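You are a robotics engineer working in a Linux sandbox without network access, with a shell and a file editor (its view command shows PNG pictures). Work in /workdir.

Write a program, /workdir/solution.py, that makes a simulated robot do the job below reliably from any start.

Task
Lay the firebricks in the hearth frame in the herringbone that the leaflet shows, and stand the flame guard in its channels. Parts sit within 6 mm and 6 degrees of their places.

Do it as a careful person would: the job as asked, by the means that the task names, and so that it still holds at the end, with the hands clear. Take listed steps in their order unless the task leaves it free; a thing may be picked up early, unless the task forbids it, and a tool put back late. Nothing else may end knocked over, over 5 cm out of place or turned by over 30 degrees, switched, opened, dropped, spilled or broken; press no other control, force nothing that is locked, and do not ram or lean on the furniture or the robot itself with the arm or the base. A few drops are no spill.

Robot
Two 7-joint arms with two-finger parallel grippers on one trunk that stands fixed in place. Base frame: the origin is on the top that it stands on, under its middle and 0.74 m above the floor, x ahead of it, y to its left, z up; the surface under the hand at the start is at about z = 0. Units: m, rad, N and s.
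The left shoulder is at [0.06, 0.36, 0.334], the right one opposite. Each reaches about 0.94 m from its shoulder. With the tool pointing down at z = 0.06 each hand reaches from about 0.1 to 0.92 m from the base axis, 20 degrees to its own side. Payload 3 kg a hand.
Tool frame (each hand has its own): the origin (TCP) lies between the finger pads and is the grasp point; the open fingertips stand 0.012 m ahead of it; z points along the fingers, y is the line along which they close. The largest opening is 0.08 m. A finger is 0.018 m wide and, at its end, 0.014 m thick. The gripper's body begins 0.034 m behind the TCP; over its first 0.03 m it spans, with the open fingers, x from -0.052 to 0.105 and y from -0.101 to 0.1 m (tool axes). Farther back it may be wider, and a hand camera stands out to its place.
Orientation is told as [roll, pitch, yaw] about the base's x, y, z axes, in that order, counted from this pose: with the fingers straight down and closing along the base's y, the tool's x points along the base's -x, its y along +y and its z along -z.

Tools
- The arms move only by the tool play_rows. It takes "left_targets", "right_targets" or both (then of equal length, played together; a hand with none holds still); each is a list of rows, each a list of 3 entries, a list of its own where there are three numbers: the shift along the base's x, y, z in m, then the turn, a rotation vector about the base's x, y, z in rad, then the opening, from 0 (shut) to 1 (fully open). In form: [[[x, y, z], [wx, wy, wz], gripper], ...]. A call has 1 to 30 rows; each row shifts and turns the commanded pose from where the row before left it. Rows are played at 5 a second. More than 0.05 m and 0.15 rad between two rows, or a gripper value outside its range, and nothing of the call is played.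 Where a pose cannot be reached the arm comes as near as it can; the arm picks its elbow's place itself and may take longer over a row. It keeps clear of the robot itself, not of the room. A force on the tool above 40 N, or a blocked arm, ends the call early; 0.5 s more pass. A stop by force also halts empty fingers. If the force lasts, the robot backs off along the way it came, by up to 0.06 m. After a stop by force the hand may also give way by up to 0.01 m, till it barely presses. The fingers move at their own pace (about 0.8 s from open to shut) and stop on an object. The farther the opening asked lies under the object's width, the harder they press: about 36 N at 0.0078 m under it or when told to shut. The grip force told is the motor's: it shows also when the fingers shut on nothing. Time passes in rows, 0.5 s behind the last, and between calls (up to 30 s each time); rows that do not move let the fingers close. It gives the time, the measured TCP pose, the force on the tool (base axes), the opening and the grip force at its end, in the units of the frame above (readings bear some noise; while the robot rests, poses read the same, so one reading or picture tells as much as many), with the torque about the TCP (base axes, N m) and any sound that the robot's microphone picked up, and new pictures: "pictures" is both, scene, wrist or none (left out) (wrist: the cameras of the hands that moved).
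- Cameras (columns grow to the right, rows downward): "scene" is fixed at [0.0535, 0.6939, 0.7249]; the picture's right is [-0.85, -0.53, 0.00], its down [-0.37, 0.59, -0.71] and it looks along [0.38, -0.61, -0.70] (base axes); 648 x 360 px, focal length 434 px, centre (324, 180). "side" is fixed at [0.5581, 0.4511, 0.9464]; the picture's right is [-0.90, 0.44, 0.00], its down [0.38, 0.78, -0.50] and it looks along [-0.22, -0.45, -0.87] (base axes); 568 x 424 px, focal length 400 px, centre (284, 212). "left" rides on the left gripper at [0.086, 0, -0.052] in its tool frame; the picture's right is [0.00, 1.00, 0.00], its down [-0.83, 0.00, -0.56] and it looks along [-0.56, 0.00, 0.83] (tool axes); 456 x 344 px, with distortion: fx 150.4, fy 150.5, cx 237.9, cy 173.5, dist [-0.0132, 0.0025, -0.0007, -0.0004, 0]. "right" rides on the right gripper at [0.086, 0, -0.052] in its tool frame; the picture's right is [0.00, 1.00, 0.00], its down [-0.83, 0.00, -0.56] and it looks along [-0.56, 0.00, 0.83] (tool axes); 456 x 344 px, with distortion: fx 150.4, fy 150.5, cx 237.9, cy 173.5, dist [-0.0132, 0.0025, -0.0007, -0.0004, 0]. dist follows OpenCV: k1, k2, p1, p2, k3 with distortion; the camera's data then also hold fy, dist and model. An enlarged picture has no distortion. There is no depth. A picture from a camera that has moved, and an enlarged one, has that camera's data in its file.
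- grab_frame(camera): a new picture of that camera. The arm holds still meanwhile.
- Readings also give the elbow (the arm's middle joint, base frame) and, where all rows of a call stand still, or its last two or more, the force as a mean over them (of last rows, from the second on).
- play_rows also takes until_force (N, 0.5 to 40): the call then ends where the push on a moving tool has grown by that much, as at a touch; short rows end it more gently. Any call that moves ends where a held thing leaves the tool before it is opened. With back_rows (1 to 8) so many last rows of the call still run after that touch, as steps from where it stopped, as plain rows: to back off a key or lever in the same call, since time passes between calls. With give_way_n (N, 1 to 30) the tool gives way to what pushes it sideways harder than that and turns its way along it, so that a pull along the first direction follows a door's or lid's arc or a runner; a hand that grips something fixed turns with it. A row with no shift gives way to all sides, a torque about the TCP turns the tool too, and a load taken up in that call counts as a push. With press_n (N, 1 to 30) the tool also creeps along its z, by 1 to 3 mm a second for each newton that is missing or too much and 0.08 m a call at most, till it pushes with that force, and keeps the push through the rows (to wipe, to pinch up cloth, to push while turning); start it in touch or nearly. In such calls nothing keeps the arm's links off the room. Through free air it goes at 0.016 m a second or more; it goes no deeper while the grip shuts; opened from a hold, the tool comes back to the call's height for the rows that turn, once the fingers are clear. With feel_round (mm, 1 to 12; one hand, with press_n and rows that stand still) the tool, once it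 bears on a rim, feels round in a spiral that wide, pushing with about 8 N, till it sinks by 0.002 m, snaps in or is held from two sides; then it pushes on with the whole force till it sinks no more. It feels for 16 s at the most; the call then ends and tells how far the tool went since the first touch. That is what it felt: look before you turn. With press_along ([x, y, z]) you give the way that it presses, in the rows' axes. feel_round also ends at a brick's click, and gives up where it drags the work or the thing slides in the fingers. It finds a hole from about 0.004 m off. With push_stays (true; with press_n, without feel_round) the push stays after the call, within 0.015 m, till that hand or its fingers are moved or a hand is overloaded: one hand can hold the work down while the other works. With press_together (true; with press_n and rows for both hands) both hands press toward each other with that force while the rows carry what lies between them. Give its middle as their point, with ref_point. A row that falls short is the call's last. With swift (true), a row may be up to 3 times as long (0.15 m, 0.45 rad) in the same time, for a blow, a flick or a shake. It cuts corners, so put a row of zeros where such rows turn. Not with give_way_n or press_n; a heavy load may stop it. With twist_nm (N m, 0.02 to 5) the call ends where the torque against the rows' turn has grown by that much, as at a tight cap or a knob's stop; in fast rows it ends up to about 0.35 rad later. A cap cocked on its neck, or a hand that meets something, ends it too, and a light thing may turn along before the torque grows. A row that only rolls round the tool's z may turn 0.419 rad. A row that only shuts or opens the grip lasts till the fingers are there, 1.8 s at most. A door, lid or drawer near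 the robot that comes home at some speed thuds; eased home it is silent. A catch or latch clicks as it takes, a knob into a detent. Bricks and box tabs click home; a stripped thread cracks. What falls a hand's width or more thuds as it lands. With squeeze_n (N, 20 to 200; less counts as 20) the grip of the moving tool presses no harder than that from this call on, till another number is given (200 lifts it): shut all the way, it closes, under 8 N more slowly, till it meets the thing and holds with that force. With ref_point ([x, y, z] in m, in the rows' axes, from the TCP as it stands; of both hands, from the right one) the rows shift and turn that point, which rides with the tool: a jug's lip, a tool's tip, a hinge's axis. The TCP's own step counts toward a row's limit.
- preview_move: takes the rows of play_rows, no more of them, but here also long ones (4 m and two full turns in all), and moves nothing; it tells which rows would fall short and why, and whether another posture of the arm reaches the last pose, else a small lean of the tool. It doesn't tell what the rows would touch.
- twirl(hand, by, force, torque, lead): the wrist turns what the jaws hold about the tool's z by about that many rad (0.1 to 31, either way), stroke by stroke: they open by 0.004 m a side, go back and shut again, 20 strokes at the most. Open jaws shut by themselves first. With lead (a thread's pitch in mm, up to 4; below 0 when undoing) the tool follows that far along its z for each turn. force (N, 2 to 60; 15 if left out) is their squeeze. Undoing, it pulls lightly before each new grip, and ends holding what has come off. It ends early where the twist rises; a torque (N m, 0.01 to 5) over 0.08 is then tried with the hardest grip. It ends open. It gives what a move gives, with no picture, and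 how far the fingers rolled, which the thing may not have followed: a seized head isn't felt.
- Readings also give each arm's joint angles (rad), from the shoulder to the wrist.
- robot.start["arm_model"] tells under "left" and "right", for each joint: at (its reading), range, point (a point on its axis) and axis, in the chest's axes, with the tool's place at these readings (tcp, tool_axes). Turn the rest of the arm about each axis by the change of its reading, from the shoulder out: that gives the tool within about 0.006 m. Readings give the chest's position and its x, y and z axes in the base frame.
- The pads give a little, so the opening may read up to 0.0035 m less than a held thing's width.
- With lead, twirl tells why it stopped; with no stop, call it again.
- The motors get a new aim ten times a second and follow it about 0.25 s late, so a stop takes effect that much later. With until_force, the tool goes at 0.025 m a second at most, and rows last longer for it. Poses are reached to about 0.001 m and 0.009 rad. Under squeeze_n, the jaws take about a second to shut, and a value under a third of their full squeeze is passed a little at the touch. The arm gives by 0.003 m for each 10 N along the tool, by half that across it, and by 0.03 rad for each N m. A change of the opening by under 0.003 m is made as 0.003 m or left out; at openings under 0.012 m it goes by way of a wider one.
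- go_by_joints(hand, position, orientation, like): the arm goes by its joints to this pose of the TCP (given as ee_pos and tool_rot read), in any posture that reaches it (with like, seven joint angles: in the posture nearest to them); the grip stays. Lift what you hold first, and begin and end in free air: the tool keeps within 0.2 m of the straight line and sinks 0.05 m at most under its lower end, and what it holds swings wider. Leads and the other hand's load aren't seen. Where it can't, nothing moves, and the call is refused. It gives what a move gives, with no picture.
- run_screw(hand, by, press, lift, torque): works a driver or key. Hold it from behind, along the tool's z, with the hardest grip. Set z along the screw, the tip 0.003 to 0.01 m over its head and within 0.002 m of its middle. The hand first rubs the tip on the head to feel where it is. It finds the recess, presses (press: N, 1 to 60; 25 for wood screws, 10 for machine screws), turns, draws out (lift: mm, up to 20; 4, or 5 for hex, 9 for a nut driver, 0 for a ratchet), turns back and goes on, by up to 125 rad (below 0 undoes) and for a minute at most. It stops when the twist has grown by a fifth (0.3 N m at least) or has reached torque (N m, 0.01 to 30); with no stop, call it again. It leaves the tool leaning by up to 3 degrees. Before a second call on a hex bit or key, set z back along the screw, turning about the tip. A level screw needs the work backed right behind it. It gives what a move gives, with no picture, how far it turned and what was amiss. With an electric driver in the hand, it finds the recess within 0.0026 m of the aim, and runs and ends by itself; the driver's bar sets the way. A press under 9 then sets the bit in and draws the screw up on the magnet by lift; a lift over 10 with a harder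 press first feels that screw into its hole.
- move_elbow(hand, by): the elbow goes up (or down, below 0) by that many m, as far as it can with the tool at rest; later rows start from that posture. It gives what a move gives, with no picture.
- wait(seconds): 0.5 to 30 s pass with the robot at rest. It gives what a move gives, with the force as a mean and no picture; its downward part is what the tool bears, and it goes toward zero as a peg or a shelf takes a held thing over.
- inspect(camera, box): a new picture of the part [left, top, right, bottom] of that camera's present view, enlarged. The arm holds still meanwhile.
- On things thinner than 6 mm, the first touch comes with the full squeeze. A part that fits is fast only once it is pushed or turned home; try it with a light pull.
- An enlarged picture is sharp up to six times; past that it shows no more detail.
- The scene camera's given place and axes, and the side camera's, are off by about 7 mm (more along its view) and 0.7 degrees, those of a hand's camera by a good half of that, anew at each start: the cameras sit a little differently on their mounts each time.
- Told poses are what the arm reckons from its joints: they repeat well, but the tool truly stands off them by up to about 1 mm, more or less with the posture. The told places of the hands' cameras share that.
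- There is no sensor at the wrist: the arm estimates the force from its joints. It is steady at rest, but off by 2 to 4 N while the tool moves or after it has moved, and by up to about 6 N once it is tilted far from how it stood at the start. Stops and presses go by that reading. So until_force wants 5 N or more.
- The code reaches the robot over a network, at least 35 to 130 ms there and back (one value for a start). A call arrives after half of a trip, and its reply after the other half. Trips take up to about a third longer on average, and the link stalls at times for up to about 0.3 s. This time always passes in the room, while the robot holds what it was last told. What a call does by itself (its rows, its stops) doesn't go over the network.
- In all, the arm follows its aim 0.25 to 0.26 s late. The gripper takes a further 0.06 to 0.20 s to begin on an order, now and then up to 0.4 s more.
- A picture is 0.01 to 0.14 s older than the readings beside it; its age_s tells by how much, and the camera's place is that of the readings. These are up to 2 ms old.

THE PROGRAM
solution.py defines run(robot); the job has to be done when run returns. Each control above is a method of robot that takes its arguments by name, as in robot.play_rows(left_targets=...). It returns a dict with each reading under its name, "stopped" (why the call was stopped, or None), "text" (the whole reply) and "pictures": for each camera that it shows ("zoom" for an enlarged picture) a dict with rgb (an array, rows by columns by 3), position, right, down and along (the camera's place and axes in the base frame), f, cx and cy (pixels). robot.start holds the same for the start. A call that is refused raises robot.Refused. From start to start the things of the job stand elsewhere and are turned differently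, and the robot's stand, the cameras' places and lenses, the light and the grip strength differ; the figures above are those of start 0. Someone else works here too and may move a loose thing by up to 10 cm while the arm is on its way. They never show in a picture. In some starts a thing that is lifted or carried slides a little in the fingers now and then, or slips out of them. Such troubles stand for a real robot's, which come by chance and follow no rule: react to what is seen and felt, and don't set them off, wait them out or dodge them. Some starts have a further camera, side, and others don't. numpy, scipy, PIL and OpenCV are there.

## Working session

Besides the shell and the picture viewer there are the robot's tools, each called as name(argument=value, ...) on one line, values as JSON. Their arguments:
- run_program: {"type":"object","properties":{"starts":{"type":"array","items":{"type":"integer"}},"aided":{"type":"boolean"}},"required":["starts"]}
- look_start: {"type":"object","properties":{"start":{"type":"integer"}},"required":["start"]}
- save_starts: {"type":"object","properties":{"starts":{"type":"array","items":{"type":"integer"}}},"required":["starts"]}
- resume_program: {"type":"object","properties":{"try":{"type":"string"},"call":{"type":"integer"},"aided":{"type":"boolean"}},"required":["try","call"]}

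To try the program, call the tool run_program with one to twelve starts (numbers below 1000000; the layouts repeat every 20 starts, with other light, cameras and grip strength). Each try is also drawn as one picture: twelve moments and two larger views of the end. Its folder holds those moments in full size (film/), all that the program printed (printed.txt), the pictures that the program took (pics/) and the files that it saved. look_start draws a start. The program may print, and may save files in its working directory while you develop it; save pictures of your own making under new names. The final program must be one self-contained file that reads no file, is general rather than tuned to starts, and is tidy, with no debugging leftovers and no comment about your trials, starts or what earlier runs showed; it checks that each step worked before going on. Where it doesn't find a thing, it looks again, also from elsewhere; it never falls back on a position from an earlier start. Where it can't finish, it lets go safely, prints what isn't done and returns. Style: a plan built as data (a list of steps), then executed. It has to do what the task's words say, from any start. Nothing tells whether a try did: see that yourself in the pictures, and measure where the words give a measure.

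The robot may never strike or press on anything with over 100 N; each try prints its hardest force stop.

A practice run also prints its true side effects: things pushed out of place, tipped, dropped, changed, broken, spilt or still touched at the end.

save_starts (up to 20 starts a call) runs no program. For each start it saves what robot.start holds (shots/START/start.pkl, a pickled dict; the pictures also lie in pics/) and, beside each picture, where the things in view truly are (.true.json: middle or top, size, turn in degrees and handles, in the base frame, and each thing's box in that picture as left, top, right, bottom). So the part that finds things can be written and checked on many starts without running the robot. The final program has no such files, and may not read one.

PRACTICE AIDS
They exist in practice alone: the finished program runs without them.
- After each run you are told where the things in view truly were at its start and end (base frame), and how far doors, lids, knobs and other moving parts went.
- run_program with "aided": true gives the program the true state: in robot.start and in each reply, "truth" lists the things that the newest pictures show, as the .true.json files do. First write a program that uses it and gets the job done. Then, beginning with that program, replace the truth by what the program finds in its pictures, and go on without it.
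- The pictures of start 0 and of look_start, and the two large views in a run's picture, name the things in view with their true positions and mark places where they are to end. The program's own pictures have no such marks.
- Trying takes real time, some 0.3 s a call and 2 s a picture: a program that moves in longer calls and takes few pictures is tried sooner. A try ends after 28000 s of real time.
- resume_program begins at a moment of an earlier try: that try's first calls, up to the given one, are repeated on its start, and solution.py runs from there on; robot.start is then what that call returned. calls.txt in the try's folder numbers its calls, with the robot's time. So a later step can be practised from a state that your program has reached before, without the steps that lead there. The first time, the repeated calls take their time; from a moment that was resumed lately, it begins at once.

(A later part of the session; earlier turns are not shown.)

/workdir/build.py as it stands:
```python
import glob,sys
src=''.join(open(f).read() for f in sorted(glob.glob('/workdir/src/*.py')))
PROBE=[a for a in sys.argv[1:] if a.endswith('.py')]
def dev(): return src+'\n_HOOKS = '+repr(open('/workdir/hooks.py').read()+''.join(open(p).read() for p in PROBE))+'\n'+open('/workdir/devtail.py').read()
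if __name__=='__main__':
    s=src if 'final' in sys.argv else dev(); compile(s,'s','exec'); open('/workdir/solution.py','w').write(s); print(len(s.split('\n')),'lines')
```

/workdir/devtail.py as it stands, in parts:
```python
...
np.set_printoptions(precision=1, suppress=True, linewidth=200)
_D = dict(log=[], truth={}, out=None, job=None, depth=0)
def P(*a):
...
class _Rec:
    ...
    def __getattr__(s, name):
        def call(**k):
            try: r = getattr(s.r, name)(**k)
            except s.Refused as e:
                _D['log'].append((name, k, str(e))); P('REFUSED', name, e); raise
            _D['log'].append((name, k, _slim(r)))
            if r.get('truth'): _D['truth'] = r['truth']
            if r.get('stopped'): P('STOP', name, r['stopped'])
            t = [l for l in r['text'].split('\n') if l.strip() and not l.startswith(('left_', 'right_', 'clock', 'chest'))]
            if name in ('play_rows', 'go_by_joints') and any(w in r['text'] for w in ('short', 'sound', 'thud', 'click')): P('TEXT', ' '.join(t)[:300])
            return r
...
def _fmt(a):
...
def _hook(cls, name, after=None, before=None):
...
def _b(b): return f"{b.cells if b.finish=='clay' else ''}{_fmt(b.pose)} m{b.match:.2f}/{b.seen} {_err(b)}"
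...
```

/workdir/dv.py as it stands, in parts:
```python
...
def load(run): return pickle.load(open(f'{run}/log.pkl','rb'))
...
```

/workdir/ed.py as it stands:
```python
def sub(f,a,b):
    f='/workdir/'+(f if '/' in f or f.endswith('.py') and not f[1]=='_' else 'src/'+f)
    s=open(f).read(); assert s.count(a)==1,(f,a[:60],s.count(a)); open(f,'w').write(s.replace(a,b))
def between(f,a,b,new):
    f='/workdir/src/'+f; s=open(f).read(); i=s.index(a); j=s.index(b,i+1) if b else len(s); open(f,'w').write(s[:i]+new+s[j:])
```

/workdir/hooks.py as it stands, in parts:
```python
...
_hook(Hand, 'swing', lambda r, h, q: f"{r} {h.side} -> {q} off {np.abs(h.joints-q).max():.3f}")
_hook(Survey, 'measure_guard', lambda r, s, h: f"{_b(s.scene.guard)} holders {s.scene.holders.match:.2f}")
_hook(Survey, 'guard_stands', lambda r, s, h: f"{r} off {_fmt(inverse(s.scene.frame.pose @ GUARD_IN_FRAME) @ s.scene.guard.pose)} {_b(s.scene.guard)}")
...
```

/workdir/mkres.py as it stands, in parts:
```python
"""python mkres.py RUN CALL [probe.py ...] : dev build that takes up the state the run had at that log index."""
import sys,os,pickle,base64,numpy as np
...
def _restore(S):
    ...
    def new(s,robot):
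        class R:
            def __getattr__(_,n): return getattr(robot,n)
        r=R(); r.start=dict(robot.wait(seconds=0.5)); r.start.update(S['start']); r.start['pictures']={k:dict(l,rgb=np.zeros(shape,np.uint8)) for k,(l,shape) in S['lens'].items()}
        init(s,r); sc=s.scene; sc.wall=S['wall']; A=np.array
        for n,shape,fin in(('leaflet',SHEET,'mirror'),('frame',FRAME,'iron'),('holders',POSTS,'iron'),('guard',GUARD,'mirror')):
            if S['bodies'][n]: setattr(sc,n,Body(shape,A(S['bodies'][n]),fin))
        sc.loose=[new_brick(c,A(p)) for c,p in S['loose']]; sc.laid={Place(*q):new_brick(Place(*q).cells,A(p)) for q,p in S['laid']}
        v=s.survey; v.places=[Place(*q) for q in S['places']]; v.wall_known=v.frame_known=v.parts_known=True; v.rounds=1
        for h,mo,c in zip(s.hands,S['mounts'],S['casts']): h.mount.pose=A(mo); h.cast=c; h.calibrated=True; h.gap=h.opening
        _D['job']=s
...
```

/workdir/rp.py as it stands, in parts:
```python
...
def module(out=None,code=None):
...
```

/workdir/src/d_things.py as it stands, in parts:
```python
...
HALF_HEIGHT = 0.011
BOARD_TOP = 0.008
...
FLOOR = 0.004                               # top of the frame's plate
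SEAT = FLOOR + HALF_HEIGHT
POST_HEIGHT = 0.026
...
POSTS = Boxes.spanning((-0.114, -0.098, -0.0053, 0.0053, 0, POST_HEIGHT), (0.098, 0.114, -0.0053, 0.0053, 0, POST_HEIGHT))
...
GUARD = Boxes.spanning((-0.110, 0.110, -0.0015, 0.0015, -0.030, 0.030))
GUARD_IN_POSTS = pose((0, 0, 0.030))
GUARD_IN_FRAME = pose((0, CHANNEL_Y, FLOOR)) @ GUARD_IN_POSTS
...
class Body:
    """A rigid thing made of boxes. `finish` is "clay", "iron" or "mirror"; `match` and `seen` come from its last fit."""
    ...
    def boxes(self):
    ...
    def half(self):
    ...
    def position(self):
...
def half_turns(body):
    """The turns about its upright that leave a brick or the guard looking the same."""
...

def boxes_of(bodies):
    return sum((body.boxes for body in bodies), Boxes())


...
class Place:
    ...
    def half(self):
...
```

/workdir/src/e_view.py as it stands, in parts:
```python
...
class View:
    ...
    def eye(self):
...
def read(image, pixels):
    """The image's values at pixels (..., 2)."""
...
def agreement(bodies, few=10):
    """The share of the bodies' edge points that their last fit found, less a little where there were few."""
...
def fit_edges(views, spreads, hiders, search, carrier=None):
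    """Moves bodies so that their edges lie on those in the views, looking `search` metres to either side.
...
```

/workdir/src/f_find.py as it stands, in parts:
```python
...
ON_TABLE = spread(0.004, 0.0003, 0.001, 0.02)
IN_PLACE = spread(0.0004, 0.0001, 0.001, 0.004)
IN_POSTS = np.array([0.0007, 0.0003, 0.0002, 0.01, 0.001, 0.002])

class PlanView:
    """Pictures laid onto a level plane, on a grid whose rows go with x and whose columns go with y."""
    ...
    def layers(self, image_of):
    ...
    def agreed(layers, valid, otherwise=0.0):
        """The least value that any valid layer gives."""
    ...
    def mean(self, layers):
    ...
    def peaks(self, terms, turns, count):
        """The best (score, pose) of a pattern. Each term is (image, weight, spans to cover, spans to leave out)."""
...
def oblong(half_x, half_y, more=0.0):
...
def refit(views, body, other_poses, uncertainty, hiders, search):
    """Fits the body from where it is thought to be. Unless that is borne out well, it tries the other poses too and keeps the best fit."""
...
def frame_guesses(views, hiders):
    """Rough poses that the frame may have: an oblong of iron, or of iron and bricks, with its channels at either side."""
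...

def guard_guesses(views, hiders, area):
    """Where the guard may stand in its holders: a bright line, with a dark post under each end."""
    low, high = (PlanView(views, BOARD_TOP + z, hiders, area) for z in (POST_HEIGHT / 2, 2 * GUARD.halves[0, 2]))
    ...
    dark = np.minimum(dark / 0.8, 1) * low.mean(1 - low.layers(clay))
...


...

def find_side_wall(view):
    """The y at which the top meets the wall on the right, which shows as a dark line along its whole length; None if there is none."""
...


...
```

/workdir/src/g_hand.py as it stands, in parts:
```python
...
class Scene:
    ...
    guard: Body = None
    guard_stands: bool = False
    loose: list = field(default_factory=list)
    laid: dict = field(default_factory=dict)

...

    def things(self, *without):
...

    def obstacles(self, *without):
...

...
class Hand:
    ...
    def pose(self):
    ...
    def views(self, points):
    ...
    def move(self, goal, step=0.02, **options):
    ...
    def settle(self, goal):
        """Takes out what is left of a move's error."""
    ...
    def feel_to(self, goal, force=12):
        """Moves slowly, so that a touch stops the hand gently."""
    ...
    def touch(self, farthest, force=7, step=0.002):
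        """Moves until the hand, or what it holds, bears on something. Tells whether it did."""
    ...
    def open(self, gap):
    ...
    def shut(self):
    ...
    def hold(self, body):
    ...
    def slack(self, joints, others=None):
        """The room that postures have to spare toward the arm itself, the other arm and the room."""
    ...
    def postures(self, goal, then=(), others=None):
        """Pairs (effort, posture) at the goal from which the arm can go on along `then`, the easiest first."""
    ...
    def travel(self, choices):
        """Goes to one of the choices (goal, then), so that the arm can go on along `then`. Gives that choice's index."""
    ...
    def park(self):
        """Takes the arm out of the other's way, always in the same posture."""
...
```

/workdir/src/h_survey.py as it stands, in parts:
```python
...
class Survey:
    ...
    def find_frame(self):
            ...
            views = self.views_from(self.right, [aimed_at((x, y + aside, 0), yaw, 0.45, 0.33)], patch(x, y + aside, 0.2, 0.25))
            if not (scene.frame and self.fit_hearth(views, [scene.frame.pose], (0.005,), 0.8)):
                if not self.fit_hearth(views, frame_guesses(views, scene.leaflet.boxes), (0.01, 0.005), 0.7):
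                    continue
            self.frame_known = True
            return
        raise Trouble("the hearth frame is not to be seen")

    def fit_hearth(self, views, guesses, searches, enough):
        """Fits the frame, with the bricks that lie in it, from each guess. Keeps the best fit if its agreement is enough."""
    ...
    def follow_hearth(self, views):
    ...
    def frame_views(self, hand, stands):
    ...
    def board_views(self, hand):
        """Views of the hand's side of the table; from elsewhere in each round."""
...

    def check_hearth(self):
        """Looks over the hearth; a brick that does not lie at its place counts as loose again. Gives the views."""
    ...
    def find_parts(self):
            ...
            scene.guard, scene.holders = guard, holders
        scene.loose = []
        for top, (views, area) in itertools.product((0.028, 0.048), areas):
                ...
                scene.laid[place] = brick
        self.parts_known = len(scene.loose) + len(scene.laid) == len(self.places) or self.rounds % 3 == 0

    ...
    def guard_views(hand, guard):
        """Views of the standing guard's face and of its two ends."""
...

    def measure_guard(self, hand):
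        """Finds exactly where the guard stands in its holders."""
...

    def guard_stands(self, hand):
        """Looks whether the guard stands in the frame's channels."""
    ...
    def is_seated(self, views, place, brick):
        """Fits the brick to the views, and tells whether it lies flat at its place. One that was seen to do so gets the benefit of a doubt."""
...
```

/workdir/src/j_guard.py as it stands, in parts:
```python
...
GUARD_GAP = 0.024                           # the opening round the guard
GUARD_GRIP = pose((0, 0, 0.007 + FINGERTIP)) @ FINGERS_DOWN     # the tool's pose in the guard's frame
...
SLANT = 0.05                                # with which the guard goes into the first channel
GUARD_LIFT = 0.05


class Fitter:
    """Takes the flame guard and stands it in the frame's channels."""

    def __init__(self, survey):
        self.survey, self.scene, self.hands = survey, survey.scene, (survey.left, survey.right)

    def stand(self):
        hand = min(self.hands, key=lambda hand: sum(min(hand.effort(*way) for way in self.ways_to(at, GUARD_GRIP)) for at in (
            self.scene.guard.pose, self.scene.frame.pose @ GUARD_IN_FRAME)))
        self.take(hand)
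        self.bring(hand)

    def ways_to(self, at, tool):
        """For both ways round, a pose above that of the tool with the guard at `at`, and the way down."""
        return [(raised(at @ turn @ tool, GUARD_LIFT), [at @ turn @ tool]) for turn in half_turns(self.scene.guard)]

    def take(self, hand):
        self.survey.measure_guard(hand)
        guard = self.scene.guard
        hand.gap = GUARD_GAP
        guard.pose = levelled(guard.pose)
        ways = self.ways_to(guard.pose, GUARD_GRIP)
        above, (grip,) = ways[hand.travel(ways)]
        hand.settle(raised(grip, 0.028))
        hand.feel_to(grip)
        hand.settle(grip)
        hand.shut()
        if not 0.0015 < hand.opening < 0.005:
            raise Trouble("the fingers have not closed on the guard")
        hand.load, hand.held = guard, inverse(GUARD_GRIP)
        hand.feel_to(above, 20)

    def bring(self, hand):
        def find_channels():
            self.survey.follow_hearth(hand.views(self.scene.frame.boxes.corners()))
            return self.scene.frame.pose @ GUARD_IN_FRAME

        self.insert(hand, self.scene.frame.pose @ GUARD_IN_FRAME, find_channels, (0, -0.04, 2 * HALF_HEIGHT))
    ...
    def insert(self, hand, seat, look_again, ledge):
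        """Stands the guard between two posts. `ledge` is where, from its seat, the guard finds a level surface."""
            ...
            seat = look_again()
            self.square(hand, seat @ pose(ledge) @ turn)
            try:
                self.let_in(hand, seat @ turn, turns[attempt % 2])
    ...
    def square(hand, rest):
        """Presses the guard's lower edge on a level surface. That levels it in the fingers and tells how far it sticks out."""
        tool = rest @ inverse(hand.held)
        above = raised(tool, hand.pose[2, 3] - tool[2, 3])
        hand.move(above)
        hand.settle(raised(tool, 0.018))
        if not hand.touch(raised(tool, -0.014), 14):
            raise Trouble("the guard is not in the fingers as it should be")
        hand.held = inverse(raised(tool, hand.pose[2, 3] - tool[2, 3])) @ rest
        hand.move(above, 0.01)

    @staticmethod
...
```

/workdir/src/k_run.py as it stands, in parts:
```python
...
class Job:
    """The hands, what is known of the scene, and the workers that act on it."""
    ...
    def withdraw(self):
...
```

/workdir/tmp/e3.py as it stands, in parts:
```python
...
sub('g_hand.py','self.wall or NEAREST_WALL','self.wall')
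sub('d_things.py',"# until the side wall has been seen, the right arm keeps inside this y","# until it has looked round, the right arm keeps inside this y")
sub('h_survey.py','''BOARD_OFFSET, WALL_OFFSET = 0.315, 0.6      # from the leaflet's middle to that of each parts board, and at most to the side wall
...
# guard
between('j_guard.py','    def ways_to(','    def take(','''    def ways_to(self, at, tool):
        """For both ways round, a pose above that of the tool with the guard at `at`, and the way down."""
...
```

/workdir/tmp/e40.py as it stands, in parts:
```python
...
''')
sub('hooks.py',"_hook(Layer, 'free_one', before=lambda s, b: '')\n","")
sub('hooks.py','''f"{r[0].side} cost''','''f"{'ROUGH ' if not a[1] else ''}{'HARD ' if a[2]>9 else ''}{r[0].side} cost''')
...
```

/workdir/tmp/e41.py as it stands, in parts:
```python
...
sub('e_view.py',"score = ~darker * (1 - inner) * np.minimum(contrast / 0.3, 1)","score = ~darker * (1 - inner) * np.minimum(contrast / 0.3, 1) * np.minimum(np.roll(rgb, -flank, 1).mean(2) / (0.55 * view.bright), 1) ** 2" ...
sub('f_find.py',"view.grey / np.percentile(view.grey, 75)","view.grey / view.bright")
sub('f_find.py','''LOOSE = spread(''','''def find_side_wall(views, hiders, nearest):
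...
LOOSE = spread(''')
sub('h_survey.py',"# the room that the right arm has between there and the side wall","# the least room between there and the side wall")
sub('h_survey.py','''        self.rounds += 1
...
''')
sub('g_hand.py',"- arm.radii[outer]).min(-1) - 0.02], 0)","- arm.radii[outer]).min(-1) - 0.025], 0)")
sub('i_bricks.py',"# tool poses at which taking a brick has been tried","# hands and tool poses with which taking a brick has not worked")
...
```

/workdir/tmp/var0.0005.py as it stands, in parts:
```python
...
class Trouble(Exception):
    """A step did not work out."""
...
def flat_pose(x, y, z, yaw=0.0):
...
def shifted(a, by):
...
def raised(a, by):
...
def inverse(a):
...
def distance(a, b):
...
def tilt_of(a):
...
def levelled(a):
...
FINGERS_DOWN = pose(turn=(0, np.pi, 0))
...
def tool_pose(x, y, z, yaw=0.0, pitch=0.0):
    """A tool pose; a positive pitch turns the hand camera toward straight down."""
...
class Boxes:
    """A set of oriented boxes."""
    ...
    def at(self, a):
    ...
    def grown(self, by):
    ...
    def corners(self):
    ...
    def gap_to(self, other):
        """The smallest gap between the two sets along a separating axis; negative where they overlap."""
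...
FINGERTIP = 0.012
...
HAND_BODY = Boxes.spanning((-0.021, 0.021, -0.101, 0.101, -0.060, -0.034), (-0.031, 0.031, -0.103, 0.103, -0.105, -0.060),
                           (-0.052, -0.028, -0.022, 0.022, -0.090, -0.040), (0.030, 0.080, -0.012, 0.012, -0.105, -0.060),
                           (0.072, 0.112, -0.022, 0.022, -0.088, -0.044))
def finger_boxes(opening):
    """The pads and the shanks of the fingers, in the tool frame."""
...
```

View /workdir/tmp/m.png

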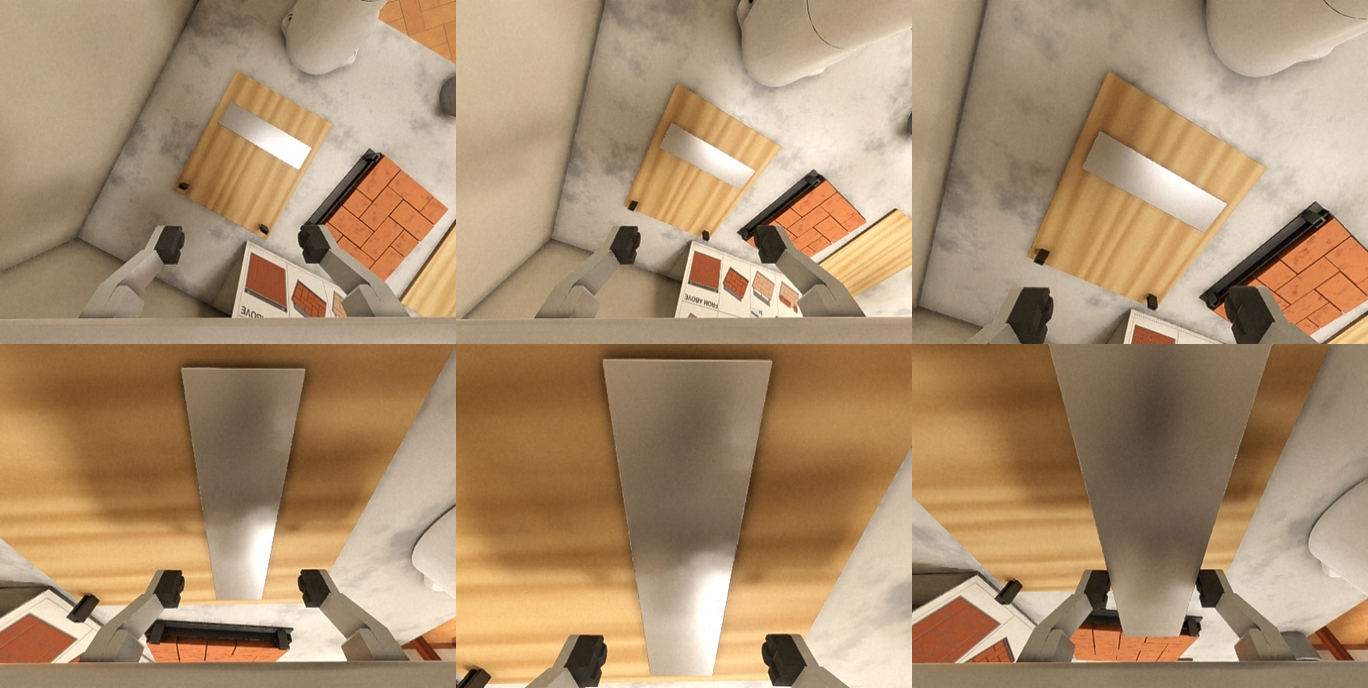

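```bash
cd /workdir; cat > tmp/e1.py <<'E'
import sys; sys.path.insert(0,'.')
from ed import *
# ---- finding
between('f_find.py','def guard_guesses(','def find_side_wall(','''def standing_guesses(views, hiders, area, ground=BOARD_TOP):
    """Where the guard may stand: a bright line, best with a dark post under each end."""
    low, high = (PlanView(views, ground + z, hiders, area) for z in (POST_HEIGHT / 2, 2 * GUARD.halves[0, 2]))
    dark = cv2.morphologyEx(-low.mean(low.layers(lambda view: np.log(view.rgb[..., 0] + 15))), cv2.MORPH_TOPHAT, np.ones((15, 15)))
    dark = np.minimum(dark / 0.8, 1) * low.mean(1 - low.layers(clay))
    bright = high.mean([cv2.morphologyEx(layer, cv2.MORPH_TOPHAT, np.ones((5, 5)))
                        for layer in high.layers(lambda view: np.log(view.rgb[..., 2] + 15))])
    bright = np.minimum(bright / 0.2, 1)
    ends = [(-0.114, -0.098, -0.005, 0.005), (0.098, 0.114, -0.005, 0.005)]
    terms = [(dark, 1.0, ends, []), (dark, -1.0, oblong(0.08, 0.01), []), (high.agreed(high.layers(clay), high.shown), -1.0, oblong(0.11, 0.003), []),
             (bright, 1.0, oblong(0.11, 0.0015), []), (bright, -1.0, oblong(0.11, 0.01), oblong(0.11, 0.005))]
    return [raised(top, -GUARD.halves[0, 2]) for _, top in high.peaks(terms, np.arange(0, np.pi, 0.015), 5)]


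def lying_guesses(views, hiders, area, ground):
    """Where the guard may lie: a smooth oblong that is neither clay nor iron."""
    plan = PlanView(views, ground + 2 * GUARD.halves[0, 1], hiders, area)
    face = GUARD.halves[0, ::2]
    edges = plan.mean([cv2.dilate(layer, np.ones((3, 3))) for layer in plan.layers(creases)])
    other = plan.mean(np.maximum(plan.layers(clay), plan.layers(darkness)))
    terms = [(edges, 1.0, oblong(*face, 0.002), oblong(*face, -0.002)), (edges + other, -1.0, oblong(*face, -0.008), [])]
    return [at @ pose(turn=(np.pi / 2, 0, 0)) for _, at in plan.peaks(terms, np.arange(0, np.pi, 0.025), 5)]


def fit_in_holders(views, guess, hiders):
    """The guard and its holders, fitted from a guess of the guard's pose."""
    guard, holders = Body(GUARD, guess, "mirror"), Body(POSTS, guess @ inverse(GUARD_IN_POSTS), "iron")
    for search in (0.008, 0.003):
        fit_edges(views, {holders: ON_TABLE, guard: IN_POSTS}, hiders, search, holders)
    return guard, holders


def find_fallen_guard(views, hiders, area):
    """The likeliest guard that stands, leans or lies anywhere in the area."""
    guesses = [guess for ground in (0.004, 0.016, FLOOR + 2 * HALF_HEIGHT) for guesser in (standing_guesses, lying_guesses)
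               for guess in guesser(views, hiders, area, ground)]
    guards = [Body(GUARD, guess, "mirror") for guess in guesses]
    for guard in guards:
        refit(views, guard, [], FALLEN, hiders, 0.008)
    guards = sorted(guards, key=lambda guard: -agreement([guard], 60))[:4]
    for guard in guards:
        leaning = [guard.pose @ pose((0, 0, side * 0.03)) @ pose(turn=(roll, 0, 0)) @ pose((0, 0, -side * 0.03))
                   for side in (-1, 1) for roll in (-0.8, -0.4, 0.4, 0.8)]
        refit(views, guard, leaning, FALLEN, hiders, 0.008)
    return max(guards, key=lambda guard: agreement([guard], 60))


''')
sub('f_find.py','''IN_POSTS = np''','''FALLEN = np.array([0.008, 0.008, 0.008, 0.3, 0.1, 0.1])
IN_POSTS = np''')
# ---- survey
sub('h_survey.py','''            if not (scene.frame and self.fit_hearth(views, [scene.frame.pose], (0.005,), 0.8)):
                if not self.fit_hearth(views, frame_guesses(views, scene.leaflet.boxes), (0.01, 0.005), 0.7):
                    continue
            self.frame_known = True
            return
''','''            before = [scene.frame.pose] if scene.frame else []
            self.frame_known = (bool(before) and self.fit_hearth(views, before, (0.005,), 0.8)
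                                or self.fit_hearth(views, before + frame_guesses(views, scene.leaflet.boxes), (0.01, 0.005), 0.65))
            if self.frame_known:
                return
''')
between('h_survey.py','    def check_hearth(self):','        scene.loose = []','''    def hearth_views(self):
        return self.frame_views(self.right, ((0.5, 0.45), (-0.4, 0.3)))

    def check_bricks(self, views):
        """A brick that is seen not to lie at its place counts as loose again."""
        scene = self.scene
        self.follow_hearth(views)
        for place, brick in list(scene.laid.items()):
            covered = scene.guard and not scene.guard_stands and scene.guard.boxes.gap_to(brick.boxes) < 0.02
            if not covered and not self.is_seated(views, place, brick):
                del scene.laid[place]
                self.parts_known = False

    def check_hearth(self):
        self.check_bricks(self.hearth_views())
        self.checked = self.scene.guard_stands and len(self.scene.laid) == len(self.places)

    def find_guard(self, areas):
        """Looks for the guard in its holders on a board, in the frame's channels, and then anywhere."""
        scene = self.scene
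        scene.guard, scene.guard_stands, scene.guard_waits = None, False, False
        hiders = scene.leaflet.boxes + scene.frame.boxes.grown(0.01)
        fits = [fit_in_holders(views, guess, hiders) for views, area in areas[:2] for guess in standing_guesses(views, hiders, area)]
        guard, holders = max(fits, key=lambda fit: agreement(fit, 60))
        if agreement([guard, holders], 60) > 0.6 and guard.match > 0.6:
            scene.guard, scene.holders, scene.guard_waits = guard, holders, True
            return
        guard = max((find_fallen_guard(views, scene.leaflet.boxes, area) for views, area in areas), key=lambda guard: agreement([guard], 60))
        if agreement([guard], 60) > 0.6:
            scene.guard = guard

    def find_parts(self):
        """Checks which places are filled, and finds the guard and all bricks that are not in place."""
        scene = self.scene
        right, middle, left = self.board_views(self.right), self.hearth_views(), self.board_views(self.left)
        self.rounds += 1
        y = scene.frame.position[1]
        areas = [(right, (0.10, 0.66, -0.72, y - 0.1)), (left, (0.10, 0.66, y + 0.1, 0.72)), (middle, (0.10, 0.60, y - 0.2, y + 0.2))]
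        if not scene.guard_stands:
            self.find_guard(areas)
        self.check_bricks(middle)
''')
sub('h_survey.py','self.parts_known = len(scene.loose) + len(scene.laid) == len(self.places) or self.rounds % 3 == 0',
 'self.parts_known = bool(scene.guard) and len(scene.loose) + len(scene.laid) == len(self.places) or self.rounds % 3 == 0')
between('h_survey.py','    def measure_guard(','    def guard_stands(','''    def measure_guard(self, views):
        """Finds exactly where the guard is, in its holders or elsewhere."""
        scene = self.scene
        if scene.guard_waits:
            scene.guard, scene.holders = fit = fit_in_holders(views, scene.guard.pose, scene.hiders(scene.guard, scene.holders))
        else:
            refit(views, scene.guard, [], FALLEN / 5, scene.hiders(scene.guard), 0.005)
            fit = [scene.guard]
        if agreement(fit) < 0.7:
            raise Trouble("the guard is not where it was")

''')
sub('g_hand.py','''    guard_stands: bool = False
''','''    guard_waits: bool = False               # in its holders
    guard_stands: bool = False              # in the frame's channels
''')
sub('d_things.py','''def boxes_of(''','''def right_way_up(guard):
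    """The guard's pose, taken so that its z and its y do not point down."""
    return max((guard.pose @ pose(turn=np.pi * axis) for axis in np.eye(4, 3)), key=lambda a: a[2, 1] + a[2, 2])


def boxes_of(''')
# ---- guard work
between('j_guard.py','GUARD_LIFT = 0.05','    def bring(self, hand):','''GUARD_LIFT = 0.05
PINCH_GAP = 0.076                           # the opening across the guard's width


def guard_grip(along=0.0, pitch=0.0):
    """A grip on the guard's faces."""
    return pose((along, 0, 0)) @ GUARD_GRIP @ pose(turn=(0, pitch, 0))


def guard_pinch(along, yaw):
    """A grip on the edges of the guard as it lies, y up, with the fingertips at its lower face."""
    return pose(turn=(-np.pi / 2, 0, 0)) @ flat_pose(along, 0, FINGERTIP - GUARD.halves[0, 1], yaw) @ FINGERS_DOWN


def backed(tool, by):
    return tool @ pose((0, 0, -by))


class Fitter:
    """Takes the flame guard and stands it in the frame's channels."""

    def __init__(self, survey):
        self.survey, self.scene, self.hands = survey, survey.scene, (survey.left, survey.right)
        self.tried = []                     # tool poses with which picking the guard up has not worked

    def stand(self):
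        guard = self.scene.guard
        if not guard:
            raise Trouble("the flame guard is not to be seen")
        guard.pose = right_way_up(guard)
        if tilt_of(guard.pose) < 0.7:
            hand = min(self.hands, key=lambda hand: sum(min(hand.effort(*way) for way in self.ways_to(at, GUARD_GRIP)) for at in (
                guard.pose, self.scene.frame.pose @ GUARD_IN_FRAME)))
            self.take(hand)
        else:
            hand = self.pick_up().other
            self.hand_over(hand.other, hand)
            self.regrip(hand)
        self.bring(hand)

    def ways_to(self, at, tool):
        """For both ways round, a pose above that of the tool with the guard at `at`, and the way down."""
        return [(raised(at @ turn @ tool, GUARD_LIFT), [at @ turn @ tool]) for turn in half_turns(self.scene.guard)]

    def grasp(self, hand, grip, width):
        hand.shut()
        if not -0.0025 < hand.opening - width < 0.002:
            raise Trouble("the fingers have not closed on the guard")
        hand.load, hand.held = self.scene.guard, inverse(grip)
        self.scene.guard_waits = False

    def take(self, hand):
        """Takes the standing guard by its faces."""
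        self.survey.measure_guard(self.survey.guard_views(hand, self.scene.guard))
        guard = self.scene.guard
        hand.gap = GUARD_GAP
        ways = self.ways_to(levelled(guard.pose) if tilt_of(guard.pose) < 0.05 else guard.pose, GUARD_GRIP)
        above, (grip,) = ways[hand.travel(ways)]
        hand.settle(backed(grip, 0.028))
        hand.feel_to(grip)
        hand.settle(grip)
        self.grasp(hand, GUARD_GRIP, 2 * guard.half[1])
        hand.feel_to(above, 20)

    # ---- a guard that has fallen over

    def pick_up(self):
        """Pinches the lying guard by its long edges and lifts it. Gives the hand that holds it."""
        scene, guard = self.scene, self.scene.guard

        def cost(hand, pinch):
            tool = guard.pose @ pinch
            room = min(HAND_BODY.at(tool).gap_to(scene.obstacles(guard)), finger_boxes(PINCH_GAP).at(backed(tool, 0.002)).gap_to(scene.things(guard)))
            setbacks = sum(distance(tool, old) < 0.015 for old in self.tried)
            return hand.effort(backed(tool, GUARD_LIFT), [tool]) + 20 * abs(pinch[0, 3]) + setbacks if room > 0 else np.inf

        choices = [(hand, guard_pinch(along, yaw)) for hand in self.hands for along in (0, 0.02, -0.02, 0.04, -0.04) for yaw in (0, np.pi)]
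        hand, pinch = min(choices, key=lambda choice: cost(*choice))
        if cost(hand, pinch) == np.inf:
            raise Trouble("there is no room to pinch the guard")
        hand.other.park()
        hand.gap = PINCH_GAP
        hand.travel([(backed(guard.pose @ pinch, GUARD_LIFT), [guard.pose @ pinch])])
        self.survey.measure_guard(hand.views(guard.boxes.corners()))
        tool = guard.pose @ pinch
        self.tried.append(tool)
        hand.move(backed(tool, 0.012), 0.01)
        hand.touch(backed(tool, -0.005), 6, 0.001)
        self.grasp(hand, inverse(guard.pose) @ backed(tool, -min(0.005, max(0.0, (inverse(tool) @ hand.pose)[2, 3]))), 2 * guard.half[2])
        self.tried.pop()
        hand.move(raised(hand.pose, 0.07), 0.01)
        return hand

    def hand_over(self, giver, taker):
        """The giver holds the guard out between the arms, and the taker grips its faces near one end."""
        guard, inward = giver.load, -np.sign(giver.arm.shoulder[1])
        grips = [(flip, guard_grip(along, -np.sign(along) * pitch)) for flip in (pose(turn=np.pi * axis) for axis in np.eye(4, 3))
                 for along in (-0.09, 0.09) for pitch in (0.4,)]

        def approaches(at):
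            return [(backed(at @ flip @ grip, GUARD_LIFT), [at @ flip @ grip]) for flip, grip in grips]

        def cost(tool):
            effort, joints = next(giver.postures(tool, [backed(tool, GUARD_LIFT)], taker.resting), (np.inf, None))
            return effort if joints is None else effort + min(next(taker.postures(*way, joints), [np.inf])[0] for way in approaches(tool @ giver.held))

        offers = [pose((x, 0, 0.25), (inward * lean, 0, 0)) @ tool_pose(0, 0, 0, yaw) for x in (0.38, 0.45) for lean in (0.6, 0.9) for yaw in (0, np.pi)]
        offer = min(offers, key=cost)
        giver.travel([(offer, [backed(offer, GUARD_LIFT)])])
        refit(giver.views(guard.boxes.corners()), guard, [guard.pose @ pose(turn=(0, 0, droop)) for droop in (-0.3, -0.15, 0.15, 0.3)],
              np.array([0.003, 0.002, 0.0005, 0.01, 0.01, 0.1]), Boxes(), 0.005)
        giver.hold(guard)
        taker.gap = 0.05
        flip, grip = grips[taker.travel(approaches(guard.pose))]
        taker.feel_to(guard.pose @ flip @ grip)
        self.grasp(taker, grip, 2 * guard.half[1])
        giver.open(PINCH_GAP)
        giver.move(backed(giver.pose, GUARD_LIFT))
        giver.park()

    def regrip(self, hand):
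        """Stands the guard on the hearth and slides the fingers along it to its middle."""
        guard = hand.load
        rests = [self.scene.frame.pose @ flat_pose(0, 0, SEAT + HALF_HEIGHT + guard.half[2], k * np.pi / 2) for k in range(4)]
        rests = [rest for rest in rests if HAND_BODY.at(rest @ inverse(hand.held)).gap_to(self.scene.room) > 0.005]
        rest = rests[hand.travel([(raised(rest @ inverse(hand.held), GUARD_LIFT), [rest @ inverse(hand.held), rest @ GUARD_GRIP]) for rest in rests])]
        self.square(hand, rest)
        hand.open(0.012)
        hand.feel_to(rest @ GUARD_GRIP)
        self.grasp(hand, GUARD_GRIP, 2 * guard.half[1])
        hand.move(raised(hand.pose, GUARD_LIFT), 0.01)

    # ---- putting it in

''')
sub('j_guard.py','''            self.square(hand, seat @ pose(ledge) @ turn)
''','''            height = hand.pose[2, 3]
            self.square(hand, seat @ pose(ledge) @ turn)
            hand.move(raised(hand.pose, height - hand.pose[2, 3]), 0.01)
''')
sub('j_guard.py','''        above = raised(tool, hand.pose[2, 3] - tool[2, 3])
        hand.move(above)
''','''        hand.move(raised(tool, hand.pose[2, 3] - tool[2, 3]))
''')
sub('j_guard.py','''        hand.held = inverse(raised(tool, hand.pose[2, 3] - tool[2, 3])) @ rest
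        hand.move(above, 0.01)
''','''        hand.held = inverse(raised(tool, hand.pose[2, 3] - tool[2, 3])) @ rest
''')
s=open('hooks.py').read()
s=s.replace('''_hook(Survey, 'measure_guard', lambda r, s, h: f"{_b(s.scene.guard)} holders {s.scene.holders.match:.2f}")''','''_hook(Survey, 'measure_guard', lambda r, s, v: f"{_b(s.scene.guard)} waits {s.scene.guard_waits}")
_hook(Survey, 'find_guard', lambda r, s, a: f"{s.scene.guard and _b(s.scene.guard)} waits {s.scene.guard_waits} truth {[(t['centre'],t['yaw'],t['tilt'],t['foot_top_z']) for t in _D['seen'].values() if t['name']=='flame guard']}")
_hook(Fitter, 'pick_up', lambda r, s: f"{r.side} {r.opening} {_fmt(inverse(r.held))}")
_hook(Fitter, 'hand_over', lambda r, s, g, t: f"{t.side} {_fmt(t.pose)} {_b(s.scene.guard)}")
_hook(Fitter, 'regrip', lambda r, s, h: f"{_b(s.scene.guard)}")
_hook(Fitter, 'grasp', lambda r, s, h, g, w: f"{h.side} {h.opening} {_fmt(h.pose)} F{h.readings[h.side+'_wrist_force']}")''')
open('hooks.py','w').write(s)
sub('devtail.py',"_D = dict(log=[],","_D = dict(seen={}, log=[],")
sub('devtail.py',"            if r.get('truth'): _D['truth'] = r['truth']\n","            if r.get('truth'): _D['truth'] = r['truth']; _D['seen'].update({t['name']: t for t in r['truth']})\n")
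sub('mkres.py',"v.rounds=1","v.rounds=1; sc.guard_waits=True")
E
python tmp/e1.py; cat > tmp/p3.py <<'E'
def run(robot):
    job=Job(robot); job.hands[1].park(); job.survey.find_parts(); job.fitter.stand(); job.withdraw()
E
python mkres.py 023_start36 529 tmp/p3.py
```

```text
ok
```

resume_program(try="023_start36", call=529, aided=true)

```text
start 36: the program ran to its end; ended at 766 s after 45 calls; force stops 0; side effects: flame guard is still touched; picture: runs/025_start36/film.png
truly, at the start (base frame, m): hearth frame middle [0.359, -0.039, 0.015], turned 170.0 degrees; long firebrick middle [0.345, -0.494, 0.019], turned -100.0 degrees; square firebrick middle [0.4, -0.379, 0.019], turned 179.0 degrees; long firebrick middle [0.335, -0.3, 0.019], turned -90.0 degrees; square firebrick middle [0.419, -0.284, 0.019], turned -178.0 degrees; long firebrick middle [0.251, -0.459, 0.019], turned 107.0 degrees; long firebrick middle [0.222, -0.293, 0.019], turned -109.0 degrees; long firebrick middle [0.322, 0.212, 0.019], turned -93.0 degrees; long firebrick middle [0.471, 0.369, 0.019], turned -151.0 degrees; long firebrick middle [0.207, 0.19, 0.019], turned -104.0 degrees; square firebrick middle [0.408, 0.223, 0.019], turned -93.0 degrees; square firebrick middle [0.486, 0.268, 0.019], turned 27.0 degrees; long firebrick middle [0.21, 0.31, 0.019], turned -126.0 degrees; flame guard middle [0.5, -0.365, 0.038], turned -90.0 degrees; firebrick hearth leaflet middle [0.639, -0.064, 0.133], turned -90.0 degrees; parts board middle [0.365, -0.366, 0.017], turned -90.0 degrees
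truly, at the end (base frame, m): hearth frame middle [0.359, -0.039, 0.015], turned 170.0 degrees; long firebrick middle [0.459, -0.048, 0.015], turned -100.0 degrees; square firebrick middle [0.445, -0.122, 0.015], turned 80.0 degrees; long firebrick middle [0.32, 0.03, 0.015], turned 80.0 degrees; square firebrick middle [0.346, -0.102, 0.015], turned -100.0 degrees; long firebrick middle [0.272, -0.089, 0.015], turned 169.0 degrees; long firebrick middle [0.4, -0.087, 0.015], turned -100.0 degrees; long firebrick middle [0.262, -0.011, 0.015], turned -100.0 degrees; long firebrick middle [0.448, 0.03, 0.015], turned 170.0 degrees; long firebrick middle [0.39, -0.01, 0.015], turned 170.0 degrees; square firebrick middle [0.375, 0.044, 0.015], turned -10.0 degrees; square firebrick middle [0.275, 0.062, 0.015], turned 80.0 degrees; long firebrick middle [0.33, -0.049, 0.015], turned -10.0 degrees; flame guard middle [0.381, -0.005, 0.241], turned 180.0 degrees; firebrick hearth leaflet middle [0.643, -0.064, 0.133], turned -89.0 degrees; parts board middle [0.356, 0.276, 0.004], turned -93.0 degrees
CRASH tion.py", line 1818, in hand_over
    flip, grip = grips[taker.travel(approaches(guard.pose))]
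                       ~~~~~~~~~~~~^^^^^^^^^^^^^^^^^^^^^^^^
  File "solution.py", line 1179, in travel
    raise Trouble(f"the {self.side} arm finds no way")
<run_path>.Trouble: the right arm finds no way
```

```bash
cd /workdir; grep -v "is_seated True" runs/025_start36/out.txt | cut -c1-260
```

```text
[6] swing True right -> [-0.1 -0.7  0.1  2.4  0.   1.4 -0. ] off 0.008 7s
[23] swing True right -> [-0.1 -0.7  0.1  2.4  0.   1.4 -0. ] off 0.006 2s
[31] find_guard (308.5,-361.3,7.4 y88.7 t87.5) m1.00/276 err[ 0.5  1.7 -2.6] -0.3/-2.5 waits False truth [([0.308, -0.363, 0.01], -91.0, 90, [0.008, 0.011])] 53s
[31] follow_hearth (360.9,-28.9,0.3 y169.2 t0.1) m0.93/261 err[0.2 1.3 0.3] -0.8/0.1 1s
[31] find_parts laid 12 loose 0 wall -0.653 guard (308.5,-361.3,7.4 y88.7 t87.5) m1.00/276 err[ 0.5  1.7 -2.6] -0.3/-2.5
 77s
[36] measure_guard (306.8,-363.9,8.5 y-90.8 t89.2) m1.00/297 err[-1.2 -0.9 -1.5] 0.2/-0.8 waits False 0s
[38] STOP play_rows stopped in row 15 (left hand): the force on the tool changed by as much as was asked; the commanded pose now lies on the row's line, as far along as the tool got
[38] touch True short [ 0.2 -0.3  6.7] F[-0.2, 1.8, 2.4] None 3s
[39] grasp left 0.0595 (307.6,-364.1,20.6 y-91.0 t0.7) F[0.5, 1.3, 1.6] 2s
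[40] pick_up left 0.0595 (-0.0,10.5,0.0 y-0.0 t90.0) 35s
[45] hand_over TROUBLE the right arm finds no way
[45] Traceback (most recent call last):
  File "solution.py", line 2064, in run
    try: _run(_Rec(robot))
         ~~~~^^^^^^^^^^^^^
  File "<string>", line 30, in run
  File "solution.py", line 1741, in stand
    self.hand_over(hand.other, hand)
    ~~~~~~~~~~~~~~^^^^^^^^^^^^^^^^^^
  File "solution.py", line 2036, in g
    try: r = f(*a, **k)
             ~^^^^^^^^^
  File "solution.py", line 1818, in hand_over
    flip, grip = grips[taker.travel(approaches(guard.pose))]
                       ~~~~~~~~~~~~^^^^^^^^^^^^^^^^^^^^^^^^
  File "solution.py", line 1179, in travel
    raise Trouble(f"the {self.side} arm finds no way")
<run_path>.Trouble: the right arm finds no way
```

```bash
cd /workdir; cat > tmp/t66.py <<'E'
import sys; sys.path.insert(0,'.')
from rp import *
import itertools
m=module(); s0=pickle.load(open('runs/021_start40/log.pkl','rb'))[0]
s0['pictures']={k:dict(v,rgb=np.zeros((344,456,3),np.uint8)) for k,v in s0['pictures'].items()}
class R: start=s0
J=m.Job(R); J.scene.wall=-0.65; J.scene.leaflet=m.Body(m.SHEET,m.pose((0.56,-0.05,0)),'mirror'); giver,taker=J.hands
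held=m.inverse(m.guard_pinch(0,0)); inward=-1
for x,z,lean,yaw in itertools.product((0.38,0.45),(0.25,0.35),(0.6,0.9),(0,np.pi)):
    tool=m.pose((x,0,z),(inward*lean,0,0))@m.tool_pose(0,0,0,yaw)
    e,j=next(giver.postures(tool,[m.backed(tool,0.05)],taker.resting),(np.inf,None))
    out=[]
    if j is not None:
        for (k,ax),along,pitch in itertools.product(enumerate(np.eye(4,3)),(-0.09,0.09),(0.4,-0.4)):
            t=tool@held@m.pose(turn=np.pi*ax)@m.guard_grip(along,-np.sign(along)*pitch)
            if t[2,2]>0: continue
            q=taker.arm.postures(t)
            if len(q): sl=taker.slack(q,j); out.append(f"{k}/{along:+.2f}/{pitch:+.1f}:{sl.max()*1000:.0f}")
    print(x,z,lean,round(yaw),round(e,1),*out)
print(m.guard_grip(0.09,-0.4)[:3,2].round(2).tolist())
E
python tmp/t66.py
```

```text
0.38 0.25 0.6 0 0.4 2/-0.09/+0.4:-40 2/-0.09/-0.4:11 2/+0.09/+0.4:-53 2/+0.09/-0.4:-9 3/-0.09/+0.4:-40 3/-0.09/-0.4:-9 3/+0.09/+0.4:-53 3/+0.09/-0.4:-7
0.38 0.25 0.6 3 0.4 0/-0.09/+0.4:-40 0/-0.09/-0.4:-8 0/+0.09/+0.4:-53 0/+0.09/-0.4:-7 1/-0.09/+0.4:-40 1/-0.09/-0.4:11 1/+0.09/+0.4:-53 1/+0.09/-0.4:-8
0.38 0.25 0.9 0 0.5 2/-0.09/+0.4:-40 2/-0.09/-0.4:11 2/+0.09/+0.4:-53 2/+0.09/-0.4:-9 3/-0.09/+0.4:-40 3/-0.09/-0.4:-9 3/+0.09/+0.4:-53 3/+0.09/-0.4:-7
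0.38 0.25 0.9 3 0.5 0/-0.09/+0.4:-40 0/-0.09/-0.4:-8 0/+0.09/+0.4:-53 0/+0.09/-0.4:-7 1/-0.09/+0.4:-40 1/-0.09/-0.4:11 1/+0.09/+0.4:-53 1/+0.09/-0.4:-8
0.38 0.35 0.6 0 0.3 2/-0.09/+0.4:-40 2/-0.09/-0.4:11 2/+0.09/+0.4:-53 2/+0.09/-0.4:-9 3/-0.09/+0.4:-40 3/-0.09/-0.4:-9 3/+0.09/+0.4:-53 3/+0.09/-0.4:-7
0.38 0.35 0.6 3 0.3 0/-0.09/+0.4:-40 0/-0.09/-0.4:-8 0/+0.09/+0.4:-53 0/+0.09/-0.4:-7 1/-0.09/+0.4:-40 1/-0.09/-0.4:11 1/+0.09/+0.4:-53 1/+0.09/-0.4:-8
0.38 0.35 0.9 0 0.4 2/-0.09/+0.4:-40 2/-0.09/-0.4:11 2/+0.09/+0.4:-53 2/+0.09/-0.4:-9 3/-0.09/+0.4:-40 3/-0.09/-0.4:-9 3/+0.09/+0.4:-53 3/+0.09/-0.4:-7
0.38 0.35 0.9 3 0.4 0/-0.09/+0.4:-40 0/-0.09/-0.4:-8 0/+0.09/+0.4:-53 0/+0.09/-0.4:-7 1/-0.09/+0.4:-40 1/-0.09/-0.4:11 1/+0.09/+0.4:-53 1/+0.09/-0.4:-8
0.45 0.25 0.6 0 0.5 2/-0.09/+0.4:-40 2/-0.09/-0.4:11 2/+0.09/+0.4:-53 2/+0.09/-0.4:-9 3/-0.09/+0.4:-40 3/-0.09/-0.4:-9 3/+0.09/+0.4:-53 3/+0.09/-0.4:-7
0.45 0.25 0.6 3 0.5 0/-0.09/+0.4:-40 0/-0.09/-0.4:-8 0/+0.09/+0.4:-53 0/+0.09/-0.4:-7 1/-0.09/+0.4:-40 1/-0.09/-0.4:11 1/+0.09/+0.4:-53 1/+0.09/-0.4:-8
0.45 0.25 0.9 0 0.5 2/-0.09/+0.4:-40 2/-0.09/-0.4:11 2/+0.09/+0.4:-53 2/+0.09/-0.4:-8 3/-0.09/+0.4:-40 3/-0.09/-0.4:-8 3/+0.09/+0.4:-53 3/+0.09/-0.4:-7
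0.45 0.25 0.9 3 0.5 0/-0.09/+0.4:-40 0/-0.09/-0.4:-8 0/+0.09/+0.4:-53 0/+0.09/-0.4:-7 1/-0.09/+0.4:-40 1/-0.09/-0.4:11 1/+0.09/+0.4:-53 1/+0.09/-0.4:-8
0.45 0.35 0.6 0 0.3 2/-0.09/+0.4:-40 2/-0.09/-0.4:11 2/+0.09/+0.4:-53 2/+0.09/-0.4:-9 3/-0.09/+0.4:-40 3/-0.09/-0.4:-9 3/+0.09/+0.4:-53 3/+0.09/-0.4:-7
0.45 0.35 0.6 3 0.3 0/-0.09/+0.4:-40 0/-0.09/-0.4:-8 0/+0.09/+0.4:-53 0/+0.09/-0.4:-7 1/-0.09/+0.4:-40 1/-0.09/-0.4:11 1/+0.09/+0.4:-53 1/+0.09/-0.4:-8
0.45 0.35 0.9 0 0.4 2/-0.09/+0.4:-40 2/-0.09/-0.4:11 2/+0.09/+0.4:-53 2/+0.09/-0.4:-9 3/-0.09/+0.4:-40 3/-0.09/-0.4:-9 3/+0.09/+0.4:-53 3/+0.09/-0.4:-7
0.45 0.35 0.9 3 0.4 0/-0.09/+0.4:-40 0/-0.09/-0.4:-8 0/+0.09/+0.4:-53 0/+0.09/-0.4:-7 1/-0.09/+0.4:-40 1/-0.09/-0.4:11 1/+0.09/+0.4:-53 1/+0.09/-0.4:-8
[0.39, 0.0, -0.92]
```

```bash
cd /workdir; cat > tmp/e1.py <<'E'
import sys; sys.path.insert(0,'.')
from ed import *
between('j_guard.py','PINCH_GAP =','def backed(','''PINCH_GAP = 0.076                           # the opening across the guard's width
PINCH = pose(turn=(-np.pi / 2, 0, 0)) @ flat_pose(0, 0, FINGERTIP - GUARD.halves[0, 1], np.pi) @ FINGERS_DOWN     # as it lies with its y up
END_GRIP = pose((-0.09, 0, 0)) @ GUARD_GRIP @ pose(turn=(0, -0.4, 0))       # leaves room for a hand that pinches the guard


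''')
between('j_guard.py','    def pick_up(self):','    def regrip(','''    def pick_up(self):
        """Pinches the lying guard by its long edges and lifts it. Gives the hand that holds it."""
        scene, guard = self.scene, self.scene.guard

        def cost(hand, turn, pinch):
            tool = guard.pose @ turn @ pinch
            room = min(HAND_BODY.at(tool).gap_to(scene.obstacles(guard)), finger_boxes(PINCH_GAP).at(backed(tool, 0.002)).gap_to(scene.things(guard)))
            setbacks = sum(distance(tool, old) < 0.01 for old in self.tried)
            return hand.effort(backed(tool, GUARD_LIFT), [tool]) + 20 * pinch[0, 3] + setbacks if room > 0 else np.inf

        costs = [(cost(*choice), *choice) for choice in itertools.product(
            self.hands, (np.eye(4), pose(turn=(0, np.pi, 0))), [shifted(PINCH, (along, 0, 0)) for along in (0, 0.015, 0.03)])]
        lowest, hand, turn, pinch = min(costs, key=lambda entry: entry[0])
        if lowest == np.inf:
            raise Trouble("there is no room to pinch the guard")
        guard.pose = guard.pose @ turn
        hand.other.park()
        hand.gap = PINCH_GAP
        hand.travel([(backed(guard.pose @ pinch, GUARD_LIFT), [guard.pose @ pinch])])
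        self.survey.measure_guard(hand.views(guard.boxes.corners()))
        tool = guard.pose @ pinch
        self.tried.append(tool)
        hand.move(backed(tool, 0.012), 0.01)
        self.grasp(hand, pinch if hand.touch(backed(tool, -0.006), 6, 0.001) else backed(pinch, -0.006), 2 * guard.half[2])
        self.tried.pop()
        hand.move(raised(hand.pose, 0.07), 0.01)
        return hand

    def hand_over(self, giver, taker):
        """The giver holds the guard out between the arms, and the taker grips its faces near one end."""
        guard = giver.load
        offers = [pose((0.42, 0, 0.27), (np.copysign(0.75, taker.arm.shoulder[1]), 0, 0)) @ tool_pose(0, 0, 0, yaw) for yaw in (0, np.pi)]
        giver.travel([(offer, [backed(offer, GUARD_LIFT)]) for offer in offers])
        drooping = [guard.pose @ pose(turn=(0, 0, droop)) for droop in (-0.3, -0.15, 0.15, 0.3)]
        refit(giver.views(guard.boxes.corners()), guard, drooping, PINCHED, Boxes(), 0.005)
        guard.pose = max((guard.pose, guard.pose @ pose(turn=(np.pi, 0, 0))), key=lambda a: a[2, 2])
        giver.hold(guard)
        taker.gap, grip = 0.05, guard.pose @ END_GRIP
        taker.travel([(backed(grip, GUARD_LIFT), [grip])])
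        taker.feel_to(grip)
        self.grasp(taker, END_GRIP, 2 * guard.half[1])
        giver.open(PINCH_GAP)
        giver.move(backed(giver.pose, GUARD_LIFT))
        giver.park()

''')
sub('f_find.py','IN_POSTS = np','PINCHED = np.array([0.003, 0.002, 0.0005, 0.01, 0.01, 0.1])\nIN_POSTS = np')
E
python tmp/e1.py; cat > tmp/p3.py <<'E'
def run(robot):
    job=Job(robot); job.hands[1].park(); job.scene.guard_waits=False; job.scene.guard.pose=flat_pose(0.3085,-0.3613,0.0084,1.55)@pose(turn=(1.55,0,0)); job.fitter.stand(); job.withdraw()
E
python mkres.py 023_start36 529 tmp/p3.py
```

```text
ok
```

resume_program(try="023_start36", call=529, aided=true)

```text
start 36: the program ran to its end; ended at 802 s after 76 calls; force stops 0; side effects: none; picture: runs/026_start36/film.png
truly, at the start (base frame, m): hearth frame middle [0.359, -0.039, 0.015], turned 170.0 degrees; long firebrick middle [0.345, -0.494, 0.019], turned -100.0 degrees; square firebrick middle [0.4, -0.379, 0.019], turned 179.0 degrees; long firebrick middle [0.335, -0.3, 0.019], turned -90.0 degrees; square firebrick middle [0.419, -0.284, 0.019], turned -178.0 degrees; long firebrick middle [0.251, -0.459, 0.019], turned 107.0 degrees; long firebrick middle [0.222, -0.293, 0.019], turned -109.0 degrees; long firebrick middle [0.322, 0.212, 0.019], turned -93.0 degrees; long firebrick middle [0.471, 0.369, 0.019], turned -151.0 degrees; long firebrick middle [0.207, 0.19, 0.019], turned -104.0 degrees; square firebrick middle [0.408, 0.223, 0.019], turned -93.0 degrees; square firebrick middle [0.486, 0.268, 0.019], turned 27.0 degrees; long firebrick middle [0.21, 0.31, 0.019], turned -126.0 degrees; flame guard middle [0.5, -0.365, 0.038], turned -90.0 degrees; firebrick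 hearth leaflet middle [0.639, -0.064, 0.133], turned -90.0 degrees; parts board middle [0.365, -0.366, 0.017], turned -90.0 degrees
truly, at the end (base frame, m): hearth frame middle [0.359, -0.038, 0.015], turned 169.0 degrees; long firebrick middle [0.459, -0.048, 0.015], turned -100.0 degrees; square firebrick middle [0.445, -0.122, 0.015], turned 80.0 degrees; long firebrick middle [0.321, 0.03, 0.015], turned 80.0 degrees; square firebrick middle [0.346, -0.102, 0.015], turned -100.0 degrees; long firebrick middle [0.272, -0.089, 0.015], turned 169.0 degrees; long firebrick middle [0.4, -0.087, 0.015], turned -100.0 degrees; long firebrick middle [0.262, -0.011, 0.015], turned -100.0 degrees; long firebrick middle [0.448, 0.03, 0.015], turned 170.0 degrees; long firebrick middle [0.39, -0.01, 0.015], turned 170.0 degrees; square firebrick middle [0.375, 0.044, 0.015], turned -10.0 degrees; square firebrick middle [0.275, 0.062, 0.015], turned 80.0 degrees; long firebrick middle [0.33, -0.049, 0.015], turned -10.0 degrees; flame guard middle [0.341, -0.142, 0.034], turned 169.0 degrees; parts board middle [0.367, -0.364, 0.017], turned -90.0 degrees
```

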